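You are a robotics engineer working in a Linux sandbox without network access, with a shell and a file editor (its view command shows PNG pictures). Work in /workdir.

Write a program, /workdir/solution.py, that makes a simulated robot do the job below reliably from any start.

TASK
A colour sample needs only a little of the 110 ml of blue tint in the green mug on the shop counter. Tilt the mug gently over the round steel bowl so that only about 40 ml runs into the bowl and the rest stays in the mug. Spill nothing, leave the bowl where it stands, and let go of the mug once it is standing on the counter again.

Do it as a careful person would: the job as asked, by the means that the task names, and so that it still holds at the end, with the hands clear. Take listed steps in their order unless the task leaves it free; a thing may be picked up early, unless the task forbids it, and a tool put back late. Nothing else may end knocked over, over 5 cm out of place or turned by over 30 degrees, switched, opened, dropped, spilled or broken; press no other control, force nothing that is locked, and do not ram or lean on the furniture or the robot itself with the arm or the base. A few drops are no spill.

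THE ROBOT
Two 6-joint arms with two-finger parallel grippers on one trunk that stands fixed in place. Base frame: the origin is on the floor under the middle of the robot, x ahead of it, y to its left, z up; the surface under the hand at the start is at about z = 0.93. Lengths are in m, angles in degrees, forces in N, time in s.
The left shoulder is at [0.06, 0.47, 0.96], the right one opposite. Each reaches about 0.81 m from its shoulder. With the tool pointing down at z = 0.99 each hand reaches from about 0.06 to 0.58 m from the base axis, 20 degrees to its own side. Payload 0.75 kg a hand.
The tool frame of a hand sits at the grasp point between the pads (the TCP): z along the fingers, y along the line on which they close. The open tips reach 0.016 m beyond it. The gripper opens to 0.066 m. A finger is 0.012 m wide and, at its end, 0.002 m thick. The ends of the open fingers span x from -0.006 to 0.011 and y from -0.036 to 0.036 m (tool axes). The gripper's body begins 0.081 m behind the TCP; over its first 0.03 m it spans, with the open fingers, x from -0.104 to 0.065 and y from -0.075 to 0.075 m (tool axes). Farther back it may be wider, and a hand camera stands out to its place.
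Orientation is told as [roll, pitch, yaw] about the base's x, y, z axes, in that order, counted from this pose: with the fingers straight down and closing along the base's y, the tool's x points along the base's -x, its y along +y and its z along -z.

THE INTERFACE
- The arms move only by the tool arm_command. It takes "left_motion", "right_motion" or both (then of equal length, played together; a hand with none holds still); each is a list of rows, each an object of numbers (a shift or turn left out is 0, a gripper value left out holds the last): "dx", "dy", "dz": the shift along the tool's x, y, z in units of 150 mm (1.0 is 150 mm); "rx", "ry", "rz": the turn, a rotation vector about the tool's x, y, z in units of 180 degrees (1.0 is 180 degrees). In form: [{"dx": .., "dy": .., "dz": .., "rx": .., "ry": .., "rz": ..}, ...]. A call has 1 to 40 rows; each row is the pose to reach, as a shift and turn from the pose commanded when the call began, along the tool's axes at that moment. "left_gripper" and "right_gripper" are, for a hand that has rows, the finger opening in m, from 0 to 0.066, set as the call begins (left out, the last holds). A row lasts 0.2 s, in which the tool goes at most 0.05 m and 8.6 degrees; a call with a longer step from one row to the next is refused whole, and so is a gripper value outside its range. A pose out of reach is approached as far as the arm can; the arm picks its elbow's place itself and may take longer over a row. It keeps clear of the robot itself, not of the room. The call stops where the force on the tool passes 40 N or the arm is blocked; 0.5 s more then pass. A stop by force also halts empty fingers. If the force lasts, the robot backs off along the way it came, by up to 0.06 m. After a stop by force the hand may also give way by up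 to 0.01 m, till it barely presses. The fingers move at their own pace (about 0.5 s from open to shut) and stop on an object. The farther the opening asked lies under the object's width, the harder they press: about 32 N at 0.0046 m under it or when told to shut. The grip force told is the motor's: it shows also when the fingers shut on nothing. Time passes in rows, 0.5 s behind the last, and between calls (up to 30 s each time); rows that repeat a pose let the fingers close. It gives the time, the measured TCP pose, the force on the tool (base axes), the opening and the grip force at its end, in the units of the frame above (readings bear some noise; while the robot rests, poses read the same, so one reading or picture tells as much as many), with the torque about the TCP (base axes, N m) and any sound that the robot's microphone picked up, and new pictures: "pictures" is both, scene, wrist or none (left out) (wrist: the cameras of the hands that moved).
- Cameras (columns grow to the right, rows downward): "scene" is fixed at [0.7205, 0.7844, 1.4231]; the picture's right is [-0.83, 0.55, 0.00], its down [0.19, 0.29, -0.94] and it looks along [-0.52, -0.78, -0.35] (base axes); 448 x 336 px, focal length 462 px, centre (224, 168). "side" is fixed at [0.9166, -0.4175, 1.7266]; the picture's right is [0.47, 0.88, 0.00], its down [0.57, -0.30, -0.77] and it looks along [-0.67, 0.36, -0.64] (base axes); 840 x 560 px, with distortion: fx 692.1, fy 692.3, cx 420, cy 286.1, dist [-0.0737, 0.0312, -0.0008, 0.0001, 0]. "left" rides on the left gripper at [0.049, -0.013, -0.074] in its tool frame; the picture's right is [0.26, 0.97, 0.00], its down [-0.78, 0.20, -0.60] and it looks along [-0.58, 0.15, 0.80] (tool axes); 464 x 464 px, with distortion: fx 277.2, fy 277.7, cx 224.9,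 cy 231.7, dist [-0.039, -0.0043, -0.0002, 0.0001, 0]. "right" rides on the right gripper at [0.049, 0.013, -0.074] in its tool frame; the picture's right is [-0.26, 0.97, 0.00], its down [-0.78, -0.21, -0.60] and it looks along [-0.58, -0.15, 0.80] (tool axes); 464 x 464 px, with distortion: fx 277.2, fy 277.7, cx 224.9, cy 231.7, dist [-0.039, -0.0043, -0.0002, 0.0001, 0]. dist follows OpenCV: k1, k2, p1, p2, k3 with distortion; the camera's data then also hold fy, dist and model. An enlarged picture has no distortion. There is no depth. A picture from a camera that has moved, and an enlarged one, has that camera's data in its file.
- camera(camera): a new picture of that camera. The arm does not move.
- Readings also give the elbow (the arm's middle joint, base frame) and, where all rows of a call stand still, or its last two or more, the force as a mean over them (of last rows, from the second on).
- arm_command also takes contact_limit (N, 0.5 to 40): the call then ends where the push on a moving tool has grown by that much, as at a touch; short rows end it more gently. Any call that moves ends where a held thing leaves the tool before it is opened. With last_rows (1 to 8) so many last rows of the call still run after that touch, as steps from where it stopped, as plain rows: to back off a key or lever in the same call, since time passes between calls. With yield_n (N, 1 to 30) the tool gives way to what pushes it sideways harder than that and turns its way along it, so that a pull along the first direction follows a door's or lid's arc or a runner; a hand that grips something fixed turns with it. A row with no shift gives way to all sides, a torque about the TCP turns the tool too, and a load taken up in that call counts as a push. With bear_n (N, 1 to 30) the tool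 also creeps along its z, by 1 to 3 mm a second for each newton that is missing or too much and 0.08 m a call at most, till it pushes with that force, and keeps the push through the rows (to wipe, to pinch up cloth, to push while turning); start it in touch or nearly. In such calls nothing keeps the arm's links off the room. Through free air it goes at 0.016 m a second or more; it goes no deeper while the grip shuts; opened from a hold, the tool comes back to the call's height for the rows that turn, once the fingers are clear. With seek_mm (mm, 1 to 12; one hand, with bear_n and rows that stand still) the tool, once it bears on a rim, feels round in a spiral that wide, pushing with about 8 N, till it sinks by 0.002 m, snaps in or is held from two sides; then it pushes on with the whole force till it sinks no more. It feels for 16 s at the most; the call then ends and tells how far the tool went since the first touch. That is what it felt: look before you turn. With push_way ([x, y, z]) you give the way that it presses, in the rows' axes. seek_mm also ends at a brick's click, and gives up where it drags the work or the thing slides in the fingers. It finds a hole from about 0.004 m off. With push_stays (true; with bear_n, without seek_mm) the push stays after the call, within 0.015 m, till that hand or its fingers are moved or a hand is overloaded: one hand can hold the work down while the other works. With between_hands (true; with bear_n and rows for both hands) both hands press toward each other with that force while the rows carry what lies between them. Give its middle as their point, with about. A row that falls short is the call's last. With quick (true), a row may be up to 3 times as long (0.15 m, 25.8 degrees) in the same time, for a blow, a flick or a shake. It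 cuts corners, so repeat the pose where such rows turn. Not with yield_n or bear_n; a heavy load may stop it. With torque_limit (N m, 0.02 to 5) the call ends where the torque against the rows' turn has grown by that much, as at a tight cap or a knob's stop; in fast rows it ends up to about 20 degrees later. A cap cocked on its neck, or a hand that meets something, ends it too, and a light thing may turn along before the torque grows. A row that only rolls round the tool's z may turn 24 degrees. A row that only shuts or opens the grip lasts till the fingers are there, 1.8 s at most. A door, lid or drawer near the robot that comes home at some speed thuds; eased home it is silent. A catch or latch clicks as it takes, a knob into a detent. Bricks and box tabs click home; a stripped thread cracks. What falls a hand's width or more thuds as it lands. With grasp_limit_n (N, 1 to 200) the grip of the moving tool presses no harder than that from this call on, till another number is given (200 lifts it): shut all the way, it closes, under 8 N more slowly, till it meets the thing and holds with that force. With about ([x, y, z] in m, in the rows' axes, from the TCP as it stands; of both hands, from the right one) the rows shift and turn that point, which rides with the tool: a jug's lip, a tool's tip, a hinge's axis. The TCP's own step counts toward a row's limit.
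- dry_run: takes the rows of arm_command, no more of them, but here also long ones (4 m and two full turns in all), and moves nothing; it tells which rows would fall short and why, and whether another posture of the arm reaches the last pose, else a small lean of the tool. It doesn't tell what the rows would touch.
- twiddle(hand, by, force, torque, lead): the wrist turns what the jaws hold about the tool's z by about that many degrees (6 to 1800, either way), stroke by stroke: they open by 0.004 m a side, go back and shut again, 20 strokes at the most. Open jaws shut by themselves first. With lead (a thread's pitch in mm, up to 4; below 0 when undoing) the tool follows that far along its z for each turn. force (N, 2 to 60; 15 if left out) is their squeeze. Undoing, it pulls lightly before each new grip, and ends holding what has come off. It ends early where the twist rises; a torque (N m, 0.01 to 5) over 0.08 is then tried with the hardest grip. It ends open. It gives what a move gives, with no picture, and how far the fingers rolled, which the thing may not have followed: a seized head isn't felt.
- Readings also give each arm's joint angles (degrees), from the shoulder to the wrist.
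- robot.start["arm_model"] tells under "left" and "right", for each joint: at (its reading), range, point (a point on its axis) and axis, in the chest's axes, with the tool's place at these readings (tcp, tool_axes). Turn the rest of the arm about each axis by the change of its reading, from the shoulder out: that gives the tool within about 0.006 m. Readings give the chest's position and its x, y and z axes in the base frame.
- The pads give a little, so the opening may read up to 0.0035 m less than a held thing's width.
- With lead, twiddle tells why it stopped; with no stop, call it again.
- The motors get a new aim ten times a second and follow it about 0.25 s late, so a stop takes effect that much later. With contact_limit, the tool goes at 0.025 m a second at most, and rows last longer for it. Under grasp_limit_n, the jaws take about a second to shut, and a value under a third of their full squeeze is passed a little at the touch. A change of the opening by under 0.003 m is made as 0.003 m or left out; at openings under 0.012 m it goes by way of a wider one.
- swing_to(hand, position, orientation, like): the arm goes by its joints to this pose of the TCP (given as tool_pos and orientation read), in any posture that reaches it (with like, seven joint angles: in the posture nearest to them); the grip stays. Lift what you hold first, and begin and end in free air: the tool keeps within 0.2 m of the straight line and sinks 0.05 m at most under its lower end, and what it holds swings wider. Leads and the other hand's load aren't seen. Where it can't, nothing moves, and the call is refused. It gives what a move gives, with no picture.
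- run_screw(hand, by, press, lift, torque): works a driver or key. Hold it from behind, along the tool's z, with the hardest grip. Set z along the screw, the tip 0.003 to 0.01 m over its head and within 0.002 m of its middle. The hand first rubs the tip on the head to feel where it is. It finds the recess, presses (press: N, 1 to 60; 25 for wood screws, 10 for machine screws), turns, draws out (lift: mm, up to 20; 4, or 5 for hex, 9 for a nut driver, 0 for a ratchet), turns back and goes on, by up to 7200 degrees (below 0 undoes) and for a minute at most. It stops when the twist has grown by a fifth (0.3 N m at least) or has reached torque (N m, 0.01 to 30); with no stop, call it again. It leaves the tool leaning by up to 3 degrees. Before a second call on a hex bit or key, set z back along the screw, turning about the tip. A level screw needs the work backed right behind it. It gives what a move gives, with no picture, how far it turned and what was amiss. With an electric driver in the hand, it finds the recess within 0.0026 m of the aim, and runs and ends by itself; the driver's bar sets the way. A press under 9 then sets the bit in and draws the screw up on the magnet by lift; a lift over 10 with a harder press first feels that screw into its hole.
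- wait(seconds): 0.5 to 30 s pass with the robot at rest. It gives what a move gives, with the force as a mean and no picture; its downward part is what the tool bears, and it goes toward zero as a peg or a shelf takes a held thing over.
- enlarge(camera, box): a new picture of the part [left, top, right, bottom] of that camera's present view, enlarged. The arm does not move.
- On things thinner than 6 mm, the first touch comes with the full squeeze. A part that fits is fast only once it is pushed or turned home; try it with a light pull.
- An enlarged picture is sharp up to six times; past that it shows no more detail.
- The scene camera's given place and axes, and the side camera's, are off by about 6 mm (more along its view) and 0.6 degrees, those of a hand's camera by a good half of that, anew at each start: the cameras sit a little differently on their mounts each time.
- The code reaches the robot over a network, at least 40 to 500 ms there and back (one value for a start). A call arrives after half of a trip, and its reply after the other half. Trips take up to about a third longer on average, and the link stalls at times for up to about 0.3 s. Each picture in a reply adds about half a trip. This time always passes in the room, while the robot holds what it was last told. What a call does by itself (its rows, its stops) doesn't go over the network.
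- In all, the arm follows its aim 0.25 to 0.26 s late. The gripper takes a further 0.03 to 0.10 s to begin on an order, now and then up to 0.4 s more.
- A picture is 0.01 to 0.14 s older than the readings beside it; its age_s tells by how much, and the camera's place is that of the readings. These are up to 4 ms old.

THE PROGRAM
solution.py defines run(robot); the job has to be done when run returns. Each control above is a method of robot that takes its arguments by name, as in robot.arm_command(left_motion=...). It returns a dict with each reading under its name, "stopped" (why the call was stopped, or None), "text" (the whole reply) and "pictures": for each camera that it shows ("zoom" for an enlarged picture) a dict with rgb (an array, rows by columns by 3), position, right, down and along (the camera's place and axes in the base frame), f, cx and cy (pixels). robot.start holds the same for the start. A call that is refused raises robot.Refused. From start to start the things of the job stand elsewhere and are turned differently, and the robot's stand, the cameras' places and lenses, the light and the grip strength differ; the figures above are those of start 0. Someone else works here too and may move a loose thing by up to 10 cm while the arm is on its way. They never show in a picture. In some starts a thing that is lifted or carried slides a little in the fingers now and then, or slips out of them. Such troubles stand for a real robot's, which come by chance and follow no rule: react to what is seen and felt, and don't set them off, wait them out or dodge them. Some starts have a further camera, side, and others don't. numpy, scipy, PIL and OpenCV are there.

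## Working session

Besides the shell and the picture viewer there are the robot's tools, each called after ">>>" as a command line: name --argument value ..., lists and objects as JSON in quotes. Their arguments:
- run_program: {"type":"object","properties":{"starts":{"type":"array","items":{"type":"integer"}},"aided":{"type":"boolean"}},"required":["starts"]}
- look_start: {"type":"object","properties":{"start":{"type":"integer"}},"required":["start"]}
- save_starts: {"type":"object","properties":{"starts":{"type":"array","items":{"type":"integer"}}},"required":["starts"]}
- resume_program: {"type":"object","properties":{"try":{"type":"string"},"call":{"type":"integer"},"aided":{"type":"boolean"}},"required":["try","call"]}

Start 0 reads:
time_s: 0.0
left_tool_pos: [0.3007, 0.4704, 1.1576]
left_orientation: [-0.1, 0.5, 0.0]
left_ft_force: [-0.5, -0.5, -0.2]
left_moment: [0.0, -0.04, 0.03]
left_width: 0.0661
left_finger_force: 0.0
left_joint angles: [-0.2, -19.2, 0.0, 90.8, 0.1, 108.9, -0.2]
left_elbow: [0.0179, 0.47, 1.263]
right_tool_pos: [0.3003, -0.4705, 1.1582]
right_orientation: [-0.1, 0.4, 0.1]
right_ft_force: [0.4, 0.0, 0.1]
right_moment: [-0.03, 0.03, 0.01]
right_width: 0.0661
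right_finger_force: 0.1
right_joint angles: [-0.1, -19.3, 0.0, 90.8, -0.1, 108.9, -0.2]
right_elbow: [0.017, -0.4698, 1.263]
chest position: [-0.0001, -0.0001, 0.9599]
chest axes: [[1.0, 0.0, 0.0], [0.0, 1.0, 0.0], [0.0, 0.0, 1.0]]
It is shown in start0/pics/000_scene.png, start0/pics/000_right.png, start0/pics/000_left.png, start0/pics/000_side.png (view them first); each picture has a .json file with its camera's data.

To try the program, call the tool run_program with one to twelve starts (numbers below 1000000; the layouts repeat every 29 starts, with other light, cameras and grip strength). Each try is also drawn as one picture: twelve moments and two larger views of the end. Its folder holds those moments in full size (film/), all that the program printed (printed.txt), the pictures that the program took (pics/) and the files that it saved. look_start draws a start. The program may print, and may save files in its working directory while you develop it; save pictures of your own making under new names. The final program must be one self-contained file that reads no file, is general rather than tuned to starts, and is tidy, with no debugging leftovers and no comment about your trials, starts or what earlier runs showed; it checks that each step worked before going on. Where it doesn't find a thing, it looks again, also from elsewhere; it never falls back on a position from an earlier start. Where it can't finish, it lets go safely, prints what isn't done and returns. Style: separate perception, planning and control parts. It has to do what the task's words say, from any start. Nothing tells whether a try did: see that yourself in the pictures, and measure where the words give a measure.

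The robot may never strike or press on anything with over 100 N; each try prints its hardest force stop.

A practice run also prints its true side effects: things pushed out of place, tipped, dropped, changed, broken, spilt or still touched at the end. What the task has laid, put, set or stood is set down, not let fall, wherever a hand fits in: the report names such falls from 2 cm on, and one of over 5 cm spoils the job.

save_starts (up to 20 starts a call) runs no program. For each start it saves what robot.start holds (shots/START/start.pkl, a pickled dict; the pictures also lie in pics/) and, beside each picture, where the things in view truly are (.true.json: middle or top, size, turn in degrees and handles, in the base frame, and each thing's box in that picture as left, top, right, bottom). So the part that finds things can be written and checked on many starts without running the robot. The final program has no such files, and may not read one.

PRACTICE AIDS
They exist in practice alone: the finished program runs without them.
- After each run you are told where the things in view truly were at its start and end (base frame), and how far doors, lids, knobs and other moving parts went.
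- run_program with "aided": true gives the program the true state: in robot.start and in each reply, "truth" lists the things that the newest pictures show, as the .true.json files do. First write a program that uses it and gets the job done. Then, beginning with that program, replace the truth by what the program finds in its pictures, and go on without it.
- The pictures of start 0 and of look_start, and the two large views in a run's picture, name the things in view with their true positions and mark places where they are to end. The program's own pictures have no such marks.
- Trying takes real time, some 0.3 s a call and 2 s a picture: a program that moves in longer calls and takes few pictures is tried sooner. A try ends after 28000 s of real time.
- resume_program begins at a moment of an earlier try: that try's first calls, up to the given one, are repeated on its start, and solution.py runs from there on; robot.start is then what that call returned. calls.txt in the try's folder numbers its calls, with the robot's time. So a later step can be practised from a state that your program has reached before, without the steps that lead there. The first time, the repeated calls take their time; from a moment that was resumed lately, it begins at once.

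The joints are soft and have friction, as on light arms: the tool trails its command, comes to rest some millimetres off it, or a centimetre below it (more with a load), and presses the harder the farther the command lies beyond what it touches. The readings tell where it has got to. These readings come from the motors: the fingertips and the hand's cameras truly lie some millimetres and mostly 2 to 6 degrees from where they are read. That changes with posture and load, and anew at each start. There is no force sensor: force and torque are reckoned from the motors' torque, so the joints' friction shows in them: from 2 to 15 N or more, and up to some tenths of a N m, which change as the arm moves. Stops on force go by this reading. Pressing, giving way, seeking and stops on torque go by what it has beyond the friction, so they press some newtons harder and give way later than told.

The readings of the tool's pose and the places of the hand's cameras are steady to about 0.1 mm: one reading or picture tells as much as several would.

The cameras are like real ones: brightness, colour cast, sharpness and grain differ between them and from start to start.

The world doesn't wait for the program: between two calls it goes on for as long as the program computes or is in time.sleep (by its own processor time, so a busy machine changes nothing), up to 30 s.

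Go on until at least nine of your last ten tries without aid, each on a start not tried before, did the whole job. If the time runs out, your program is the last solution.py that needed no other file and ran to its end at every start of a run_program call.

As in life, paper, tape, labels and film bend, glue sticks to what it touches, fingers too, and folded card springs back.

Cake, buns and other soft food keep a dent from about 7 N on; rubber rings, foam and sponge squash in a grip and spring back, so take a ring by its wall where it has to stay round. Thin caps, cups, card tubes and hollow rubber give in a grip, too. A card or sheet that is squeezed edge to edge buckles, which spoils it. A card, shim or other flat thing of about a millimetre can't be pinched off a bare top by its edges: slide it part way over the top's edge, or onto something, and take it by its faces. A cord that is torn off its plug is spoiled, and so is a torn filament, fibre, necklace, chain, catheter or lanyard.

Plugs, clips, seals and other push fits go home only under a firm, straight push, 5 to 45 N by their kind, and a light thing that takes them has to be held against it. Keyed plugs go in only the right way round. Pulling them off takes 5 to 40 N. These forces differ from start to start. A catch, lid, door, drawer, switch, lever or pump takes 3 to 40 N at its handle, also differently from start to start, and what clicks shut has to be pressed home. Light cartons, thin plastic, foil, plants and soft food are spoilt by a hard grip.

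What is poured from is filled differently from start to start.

```bash
cd /workdir; ls -laR . | head -50; cat start0/pics/*.json; nproc; free -g; python3 -V; python3 -c "import cv2, scipy, numpy; print(cv2.__version__, scipy.__version__, numpy.__version__)"
```

```text
.:
total 16
drwxr-xr-x  4 agent agent 4096 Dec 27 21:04 .
drwxr-xr-x 22 root  root  4096 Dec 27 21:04 ..
drwxr-xr-x  2 agent agent 4096 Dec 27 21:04 pics
drwxr-xr-x  3 agent agent 4096 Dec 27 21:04 start0

./pics:
total 8
drwxr-xr-x 2 agent agent 4096 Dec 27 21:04 .
drwxr-xr-x 4 agent agent 4096 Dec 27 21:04 ..

./start0:
total 12
drwxr-xr-x 3 agent agent 4096 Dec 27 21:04 .
drwxr-xr-x 4 agent agent 4096 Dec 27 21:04 ..
drwxr-xr-x 2 agent agent 4096 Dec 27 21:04 pics

./start0/pics:
total 1544
drwxr-xr-x 2 agent agent   4096 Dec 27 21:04 .
drwxr-xr-x 3 agent agent   4096 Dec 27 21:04 ..
-rw-r--r-- 1 agent agent    275 Jan  1  1970 000_left.json
-rw-r--r-- 1 agent agent 308949 Jan  1  1970 000_left.png
-rw-r--r-- 1 agent agent    279 Jan  1  1970 000_right.json
-rw-r--r-- 1 agent agent 339320 Jan  1  1970 000_right.png
-rw-r--r-- 1 agent agent    198 Jan  1  1970 000_scene.json
-rw-r--r-- 1 agent agent 257225 Jan  1  1970 000_scene.png
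-rw-r--r-- 1 agent agent    276 Jan  1  1970 000_side.json
-rw-r--r-- 1 agent agent 646004 Jan  1  1970 000_side.png
{"position": [0.2519, 0.4576, 1.2321], "right": [-0.2548, 0.967, 0.001], "down": [0.7808, 0.2052, 0.5901], "along": [0.5705, 0.1512, -0.8074], "f": 277.2, "cx": 224.9, "cy": 231.7, "fy": 277.7, "dist": [-0.039, -0.0043, -0.0002, 0.0001, 0], "model": "radial", "age_s": 0.098}{"position": [0.2518, -0.4574, 1.2314], "right": [0.2553, 0.9669, -0.0026], "down": [0.7798, -0.2043, 0.5918], "along": [0.5716, -0.153, -0.8061], "f": 277.2, "cx": 224.9, "cy": 231.7, "fy": 277.7, "dist": [-0.039, -0.0043, -0.0002, 0.0001, 0], "model": "radial", "age_s": 0.072}{"position": [0.7205, 0.7844, 1.4231], "right": [-0.8327, 0.5537, 0.0], "down": [0.1946, 0.2926, -0.9362], "along": [-0.5184, -0.7796, -0.3514], "f": 461.6, "cx": 224.0, "cy": 168.0, "age_s": 0.095}{"position": [0.9166, -0.4175, 1.7266], "right": [0.4735, 0.8808, 0.0], "down": [0.5667, -0.3047, -0.7655], "along": [-0.6743, 0.3625, -0.6434], "f": 692.1, "cx": 420.0, "cy": 286.1, "fy": 692.3, "dist": [-0.0737, 0.0312, -0.0008, 0.0001, 0], "model": "radial", "age_s": 0.08}2
               total        used        free      shared  buff/cache   available
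Mem:               3           0           3           0           0           3
Swap:              0           0           0
Python 3.13.15
4.12.0 1.16.1 2.3.5
```

View /workdir/start0/pics/000_scene.png

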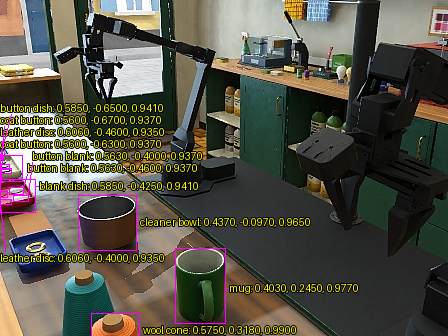

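View /workdir/start0/pics/000_side.png

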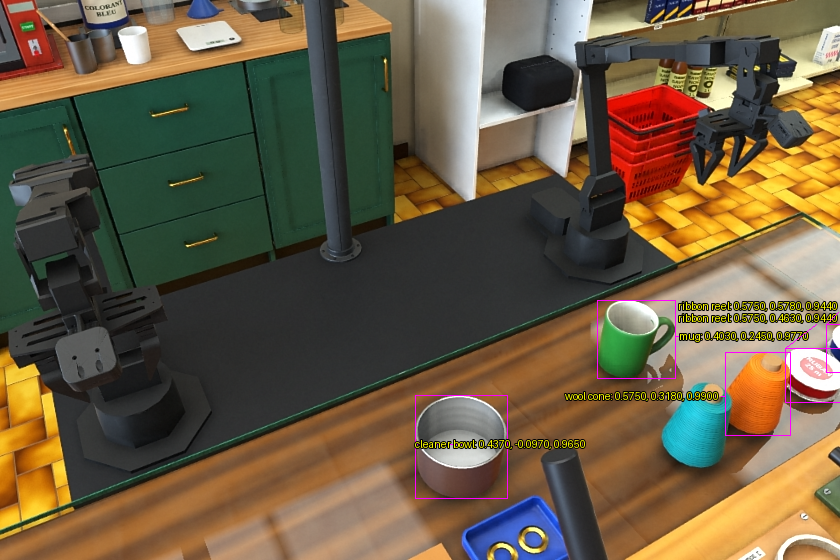

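View /workdir/start0/pics/000_left.png

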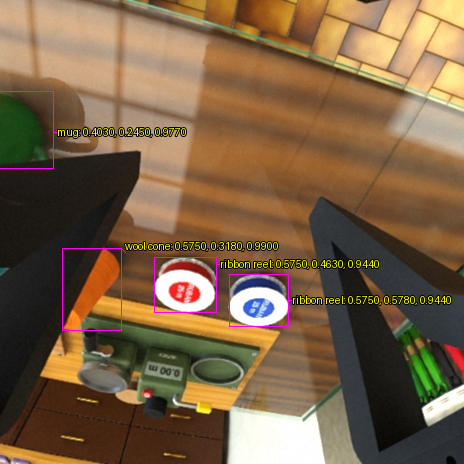

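View /workdir/start0/pics/000_right.png

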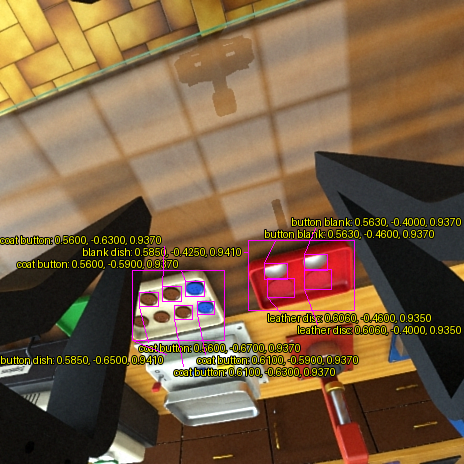

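>>> save_starts --starts '[0,1,2,3,4,5,6,7,8,9,10,11,12,13,14,15,16,17,18,19]'

```text
shots/0: start.pkl, pics/000_scene.true.json, pics/000_right.true.json, pics/000_left.true.json, pics/000_side.true.json
shots/1: start.pkl, pics/000_scene.true.json, pics/000_right.true.json, pics/000_left.true.json, pics/000_side.true.json
shots/2: start.pkl, pics/000_scene.true.json, pics/000_right.true.json, pics/000_left.true.json, pics/000_side.true.json
shots/3: start.pkl, pics/000_scene.true.json, pics/000_right.true.json, pics/000_left.true.json, pics/000_side.true.json
shots/4: start.pkl, pics/000_scene.true.json, pics/000_right.true.json, pics/000_left.true.json, pics/000_side.true.json
shots/5: start.pkl, pics/000_scene.true.json, pics/000_right.true.json, pics/000_left.true.json, pics/000_side.true.json
shots/6: start.pkl, pics/000_scene.true.json, pics/000_right.true.json, pics/000_left.true.json, pics/000_side.true.json
shots/7: start.pkl, pics/000_scene.true.json, pics/000_right.true.json, pics/000_left.true.json, pics/000_side.true.json
shots/8: start.pkl, pics/000_scene.true.json, pics/000_right.true.json, pics/000_left.true.json, pics/000_side.true.json
shots/9: start.pkl, pics/000_scene.true.json, pics/000_right.true.json, pics/000_left.true.json, pics/000_side.true.json
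shots/10: start.pkl, pics/000_scene.true.json, pics/000_right.true.json, pics/000_left.true.json, pics/000_side.true.json
shots/11: start.pkl, pics/000_scene.true.json, pics/000_right.true.json, pics/000_left.true.json, pics/000_side.true.json
shots/12: start.pkl, pics/000_scene.true.json, pics/000_right.true.json, pics/000_left.true.json, pics/000_side.true.json
shots/13: start.pkl, pics/000_scene.true.json, pics/000_right.true.json, pics/000_left.true.json, pics/000_side.true.json
shots/14: start.pkl, pics/000_scene.true.json, pics/000_right.true.json, pics/000_left.true.json, pics/000_side.true.json
shots/15: start.pkl, pics/000_scene.true.json, pics/000_right.true.json, pics/000_left.true.json, pics/000_side.true.json
shots/16: start.pkl, pics/000_scene.true.json, pics/000_right.true.json, pics/000_left.true.json, pics/000_side.true.json
shots/17: start.pkl, pics/000_scene.true.json, pics/000_right.true.json, pics/000_left.true.json, pics/000_side.true.json
shots/18: start.pkl, pics/000_scene.true.json, pics/000_right.true.json, pics/000_left.true.json, pics/000_side.true.json
shots/19: start.pkl, pics/000_scene.true.json, pics/000_right.true.json, pics/000_left.true.json, pics/000_side.true.json
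```

>>> save_starts --starts '[20,21,22,23,24,25,26,27,28,29,30,31,32,33,34,35,36,37,38,39]'

```text
shots/20: start.pkl, pics/000_scene.true.json, pics/000_right.true.json, pics/000_left.true.json, pics/000_side.true.json
shots/21: start.pkl, pics/000_scene.true.json, pics/000_right.true.json, pics/000_left.true.json, pics/000_side.true.json
shots/22: start.pkl, pics/000_scene.true.json, pics/000_right.true.json, pics/000_left.true.json, pics/000_side.true.json
shots/23: start.pkl, pics/000_scene.true.json, pics/000_right.true.json, pics/000_left.true.json, pics/000_side.true.json
shots/24: start.pkl, pics/000_scene.true.json, pics/000_right.true.json, pics/000_left.true.json, pics/000_side.true.json
shots/25: start.pkl, pics/000_scene.true.json, pics/000_right.true.json, pics/000_left.true.json, pics/000_side.true.json
shots/26: start.pkl, pics/000_scene.true.json, pics/000_right.true.json, pics/000_left.true.json, pics/000_side.true.json
shots/27: start.pkl, pics/000_scene.true.json, pics/000_right.true.json, pics/000_left.true.json, pics/000_side.true.json
shots/28: start.pkl, pics/000_scene.true.json, pics/000_right.true.json, pics/000_left.true.json, pics/000_side.true.json
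shots/29: start.pkl, pics/000_scene.true.json, pics/000_right.true.json, pics/000_left.true.json, pics/000_side.true.json
shots/30: start.pkl, pics/000_scene.true.json, pics/000_right.true.json, pics/000_left.true.json, pics/000_side.true.json
shots/31: start.pkl, pics/000_scene.true.json, pics/000_right.true.json, pics/000_left.true.json, pics/000_side.true.json
shots/32: start.pkl, pics/000_scene.true.json, pics/000_right.true.json, pics/000_left.true.json, pics/000_side.true.json
shots/33: start.pkl, pics/000_scene.true.json, pics/000_right.true.json, pics/000_left.true.json, pics/000_side.true.json
shots/34: start.pkl, pics/000_scene.true.json, pics/000_right.true.json, pics/000_left.true.json, pics/000_side.true.json
shots/35: start.pkl, pics/000_scene.true.json, pics/000_right.true.json, pics/000_left.true.json, pics/000_side.true.json
shots/36: start.pkl, pics/000_scene.true.json, pics/000_right.true.json, pics/000_left.true.json, pics/000_side.true.json
shots/37: start.pkl, pics/000_scene.true.json, pics/000_right.true.json, pics/000_left.true.json, pics/000_side.true.json
shots/38: start.pkl, pics/000_scene.true.json, pics/000_right.true.json, pics/000_left.true.json, pics/000_side.true.json
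shots/39: start.pkl, pics/000_scene.true.json, pics/000_right.true.json, pics/000_left.true.json, pics/000_side.true.json
```

```bash
cd /workdir; ls shots/0 shots/0/pics; cat shots/0/pics/000_side.true.json; echo; python3 -c "
import pickle
d=pickle.load(open('shots/0/start.pkl','rb'))
for k,v in d.items():
    if k=='pictures':
        for c,p in v.items(): print(c,{a:(b if a!='rgb' else b.shape) for a,b in p.items()})
    else: print(k,':',v)
"
```

```text
shots/0:
pics
start.pkl

shots/0/pics:
000_left.json
000_left.png
000_left.true.json
000_right.json
000_right.png
000_right.true.json
000_scene.json
000_scene.png
000_scene.true.json
000_side.json
000_side.png
000_side.true.json
{"time_s": 0.0, "things": [{"name": "mug", "centre": [0.403, 0.245, 0.977], "size": [0.116, 0.078, 0.095], "yaw": 70.0, "tilt": 0, "foot_top_z": [0.93, 1.025], "handles": [[0.422, 0.295, 0.985]], "box": [597, 300, 675, 378]}, {"name": "cleaner bowl", "centre": [0.437, -0.097, 0.965], "size": [0.12, 0.117, 0.07], "yaw": 26.0, "tilt": 0, "foot_top_z": [0.93, 1.0], "box": [415, 395, 507, 498]}, {"name": "button blank", "centre": [0.563, -0.46, 0.937], "size": [0.036, 0.034, 0.007], "yaw": 0.0, "tilt": 0, "foot_top_z": [0.934, 0.941]}, {"name": "ribbon reel", "centre": [0.575, 0.463, 0.944], "size": [0.09, 0.09, 0.028], "yaw": 0.0, "tilt": 0, "foot_top_z": [0.93, 0.958], "box": [785, 348, 848, 402]}, {"name": "button blank", "centre": [0.563, -0.4, 0.937], "size": [0.036, 0.034, 0.007], "yaw": 0.0, "tilt": 0, "foot_top_z": [0.934, 0.941]}, {"name": "wool cone", "centre": [0.575, 0.318, 0.99], "size": [0.084, 0.084, 0.12], "yaw": 0.0, "tilt": 0, "foot_top_z": [0.93, 1.05], "box": [725, 352, 790, 435]}, {"name": "coat button", "centre": [0.56, -0.59, 0.937], "size": [0.03, 0.029, 0.006], "yaw":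 0.0, "tilt": 0, "foot_top_z": [0.934, 0.94]}, {"name": "blank dish", "centre": [0.585, -0.425, 0.941], "size": [0.15, 0.1, 0.022], "yaw": 90.0, "tilt": 0, "foot_top_z": [0.93, 0.952]}, {"name": "ribbon reel", "centre": [0.575, 0.578, 0.944], "size": [0.09, 0.09, 0.028], "yaw": 0.0, "tilt": 0, "foot_top_z": [0.93, 0.958], "box": [826, 324, 851, 372]}, {"name": "coat button", "centre": [0.56, -0.63, 0.937], "size": [0.03, 0.029, 0.006], "yaw": 0.0, "tilt": 0, "foot_top_z": [0.934, 0.94]}, {"name": "leather disc", "centre": [0.606, -0.46, 0.935], "size": [0.043, 0.041, 0.002], "yaw": 0.0, "tilt": 0, "foot_top_z": [0.934, 0.936]}, {"name": "leather disc", "centre": [0.606, -0.4, 0.935], "size": [0.043, 0.041, 0.002], "yaw": 0.0, "tilt": 0, "foot_top_z": [0.934, 0.936]}, {"name": "coat button", "centre": [0.56, -0.67, 0.937], "size": [0.03, 0.029, 0.006], "yaw": 0.0, "tilt": 0, "foot_top_z": [0.934, 0.94]}, {"name": "coat button", "centre": [0.61, -0.59, 0.937], "size": [0.03, 0.029, 0.006], "yaw": 0.0, "tilt": 0, "foot_top_z": [0.934, 0.94]}, {"name": "button dish", "centre": [0.585, -0.65, 0.941], "size": [0.17, 0.12, 0.022], "yaw": 90.0, "tilt": 0, "foot_top_z": [0.93, 0.952]}, {"name": "coat button", "centre": [0.61, -0.63, 0.937], "size": [0.03, 0.029, 0.006], "yaw": 0.0, "tilt": 0, "foot_top_z": [0.934, 0.94]}]}
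stopped : None
text : time_s: 0.0
left_tool_pos: [0.3007, 0.4704, 1.1576]
left_orientation: [-0.1, 0.5, 0.0]
left_ft_force: [-0.5, -0.5, -0.2]
left_moment: [0.0, -0.04, 0.03]
left_width: 0.0661
left_finger_force: 0.0
left_joint angles: [-0.2, -19.2, 0.0, 90.8, 0.1, 108.9, -0.2]
left_elbow: [0.0179, 0.47, 1.263]
right_tool_pos: [0.3003, -0.4705, 1.1582]
right_orientation: [-0.1, 0.4, 0.1]
right_ft_force: [0.4, 0.0, 0.1]
right_moment: [-0.03, 0.03, 0.01]
right_width: 0.0661
right_finger_force: 0.1
right_joint angles: [-0.1, -19.3, 0.0, 90.8, -0.1, 108.9, -0.2]
right_elbow: [0.017, -0.4698, 1.263]
chest position: [-0.0001, -0.0001, 0.9599]
chest axes: [[1.0, 0.0, 0.0], [0.0, 1.0, 0.0], [0.0, 0.0, 1.0]]
time_s : 0.0
left_tool_pos : [0.3007, 0.4704, 1.1576]
left_orientation : [-0.1, 0.5, 0.0]
left_ft_force : [-0.5, -0.5, -0.2]
left_moment : [0.0, -0.04, 0.03]
left_width : 0.0661
left_finger_force : 0.0
left_joint angles : [-0.2, -19.2, 0.0, 90.8, 0.1, 108.9, -0.2]
left_elbow : [0.0179, 0.47, 1.263]
right_tool_pos : [0.3003, -0.4705, 1.1582]
right_orientation : [-0.1, 0.4, 0.1]
right_ft_force : [0.4, 0.0, 0.1]
right_moment : [-0.03, 0.03, 0.01]
right_width : 0.0661
right_finger_force : 0.1
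right_joint angles : [-0.1, -19.3, 0.0, 90.8, -0.1, 108.9, -0.2]
right_elbow : [0.017, -0.4698, 1.263]
chest position : [-0.0001, -0.0001, 0.9599]
chest axes : [[1.0, 0.0, 0.0], [0.0, 1.0, 0.0], [0.0, 0.0, 1.0]]
scene {'position': array([0.7205, 0.7844, 1.4231]), 'right': array([-0.8327,  0.5537,  0.    ]), 'down': array([ 0.1946,  0.2926, -0.9362]), 'along': array([-0.5184, -0.7796, -0.3514]), 'f': 461.6, 'cx': 224.0, 'cy': 168.0, 'age_s': 0.095, 'rgb': (336, 448, 3)}
right {'position': array([ 0.2518, -0.4574,  1.2314]), 'right': array([ 0.2553,  0.9669, -0.0026]), 'down': array([ 0.7798, -0.2043,  0.5918]), 'along': array([ 0.5716, -0.153 , -0.8061]), 'f': 277.2, 'cx': 224.9, 'cy': 231.7, 'fy': 277.7, 'dist': array([-0.039 , -0.0043, -0.0002,  0.0001,  0.    ]), 'model': 'radial', 'age_s': 0.072, 'rgb': (464, 464, 3)}
left {'position': array([0.2519, 0.4576, 1.2321]), 'right': array([-0.2548,  0.967 ,  0.001 ]), 'down': array([0.7808, 0.2052, 0.5901]), 'along': array([ 0.5705,  0.1512, -0.8074]), 'f': 277.2, 'cx': 224.9, 'cy': 231.7, 'fy': 277.7, 'dist': array([-0.039 , -0.0043, -0.0002,  0.0001,  0.    ]), 'model': 'radial', 'age_s': 0.098, 'rgb': (464, 464, 3)}
side {'position': array([ 0.9166, -0.4175,  1.7266]), 'right': array([0.4735, 0.8808, 0.    ]), 'down': array([ 0.5667, -0.3047, -0.7655]), 'along': array([-0.6743,  0.3625, -0.6434]), 'f': 692.1, 'cx': 420.0, 'cy': 286.1, 'fy': 692.3, 'dist': array([-0.0737,  0.0312, -0.0008,  0.0001,  0.    ]), 'model': 'radial', 'age_s': 0.08, 'rgb': (560, 840, 3)}
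arm_model : {'left': {'at': [-0.15, -19.2, 0.0, 90.83, 0.09, 108.89, -0.21], 'range': [[-175.0, 175.0], [-104.0, 70.0], [0.0, 0.0], [2.0, 178.0], [-175.0, 175.0], [-105.0, 126.0], [-175.0, 175.0]], 'point': [[0.06, 0.47, -0.048], [0.06, 0.47, 0.0], [0.06, 0.47, 0.0], [0.0176, 0.4699, 0.3029], [0.2074, 0.4704, 0.3659], [0.3023, 0.4706, 0.3974], [0.3014, 0.4705, 0.2927]], 'axis': [[0.0, 0.0, -1.0], [-0.0027, 1.0, 0.0], [0.0, 0.0, 0.0], [-0.0027, 1.0, 0.0], [-0.949, -0.0025, -0.3152], [-0.0021, 1.0, -0.0015], [0.0091, 0.0016, 1.0]], 'slides': [False, False, False, False, False, False, False], 'tcp': [0.3006, 0.4703, 0.1977], 'tool_axes': [[-1.0, 0.0007, 0.0083], [0.0007, 1.0, -0.0016], [-0.0083, -0.0016, -1.0]]}, 'right': {'at': [-0.08, -19.26, 0.0, 90.79, -0.09, 108.88, -0.21], 'range': [[-175.0, 175.0], [-104.0, 70.0], [0.0, 0.0], [2.0, 178.0], [-175.0, 175.0], [-105.0, 126.0], [-175.0, 175.0]], 'point': [[0.06, -0.47, -0.0481], [0.06, -0.47, 0.0], [0.06, -0.47, 0.0], [0.0172, -0.4699, 0.3029], [0.2069, -0.4702, 0.3662], [0.3018, -0.4703, 0.3979], [0.301, -0.4705, 0.2932]], 'axis': [[0.0, 0.0, 1.0], [0.0013, 1.0, 0.0], [0.0, 0.0, 0.0], [0.0013, 1.0, 0.0], [0.9485, -0.0012, 0.3169], [0.0018, 1.0, -0.0015], [-0.0071, -0.0014, -1.0]], 'slides': [False, False, False, False, False, False, False], 'tcp': [0.3004, -0.4706, 0.1982], 'tool_axes': [[-1.0, -0.0012, 0.0063], [-0.0012, 1.0, -0.0014], [-0.0063, -0.0014, -1.0]]}}
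```

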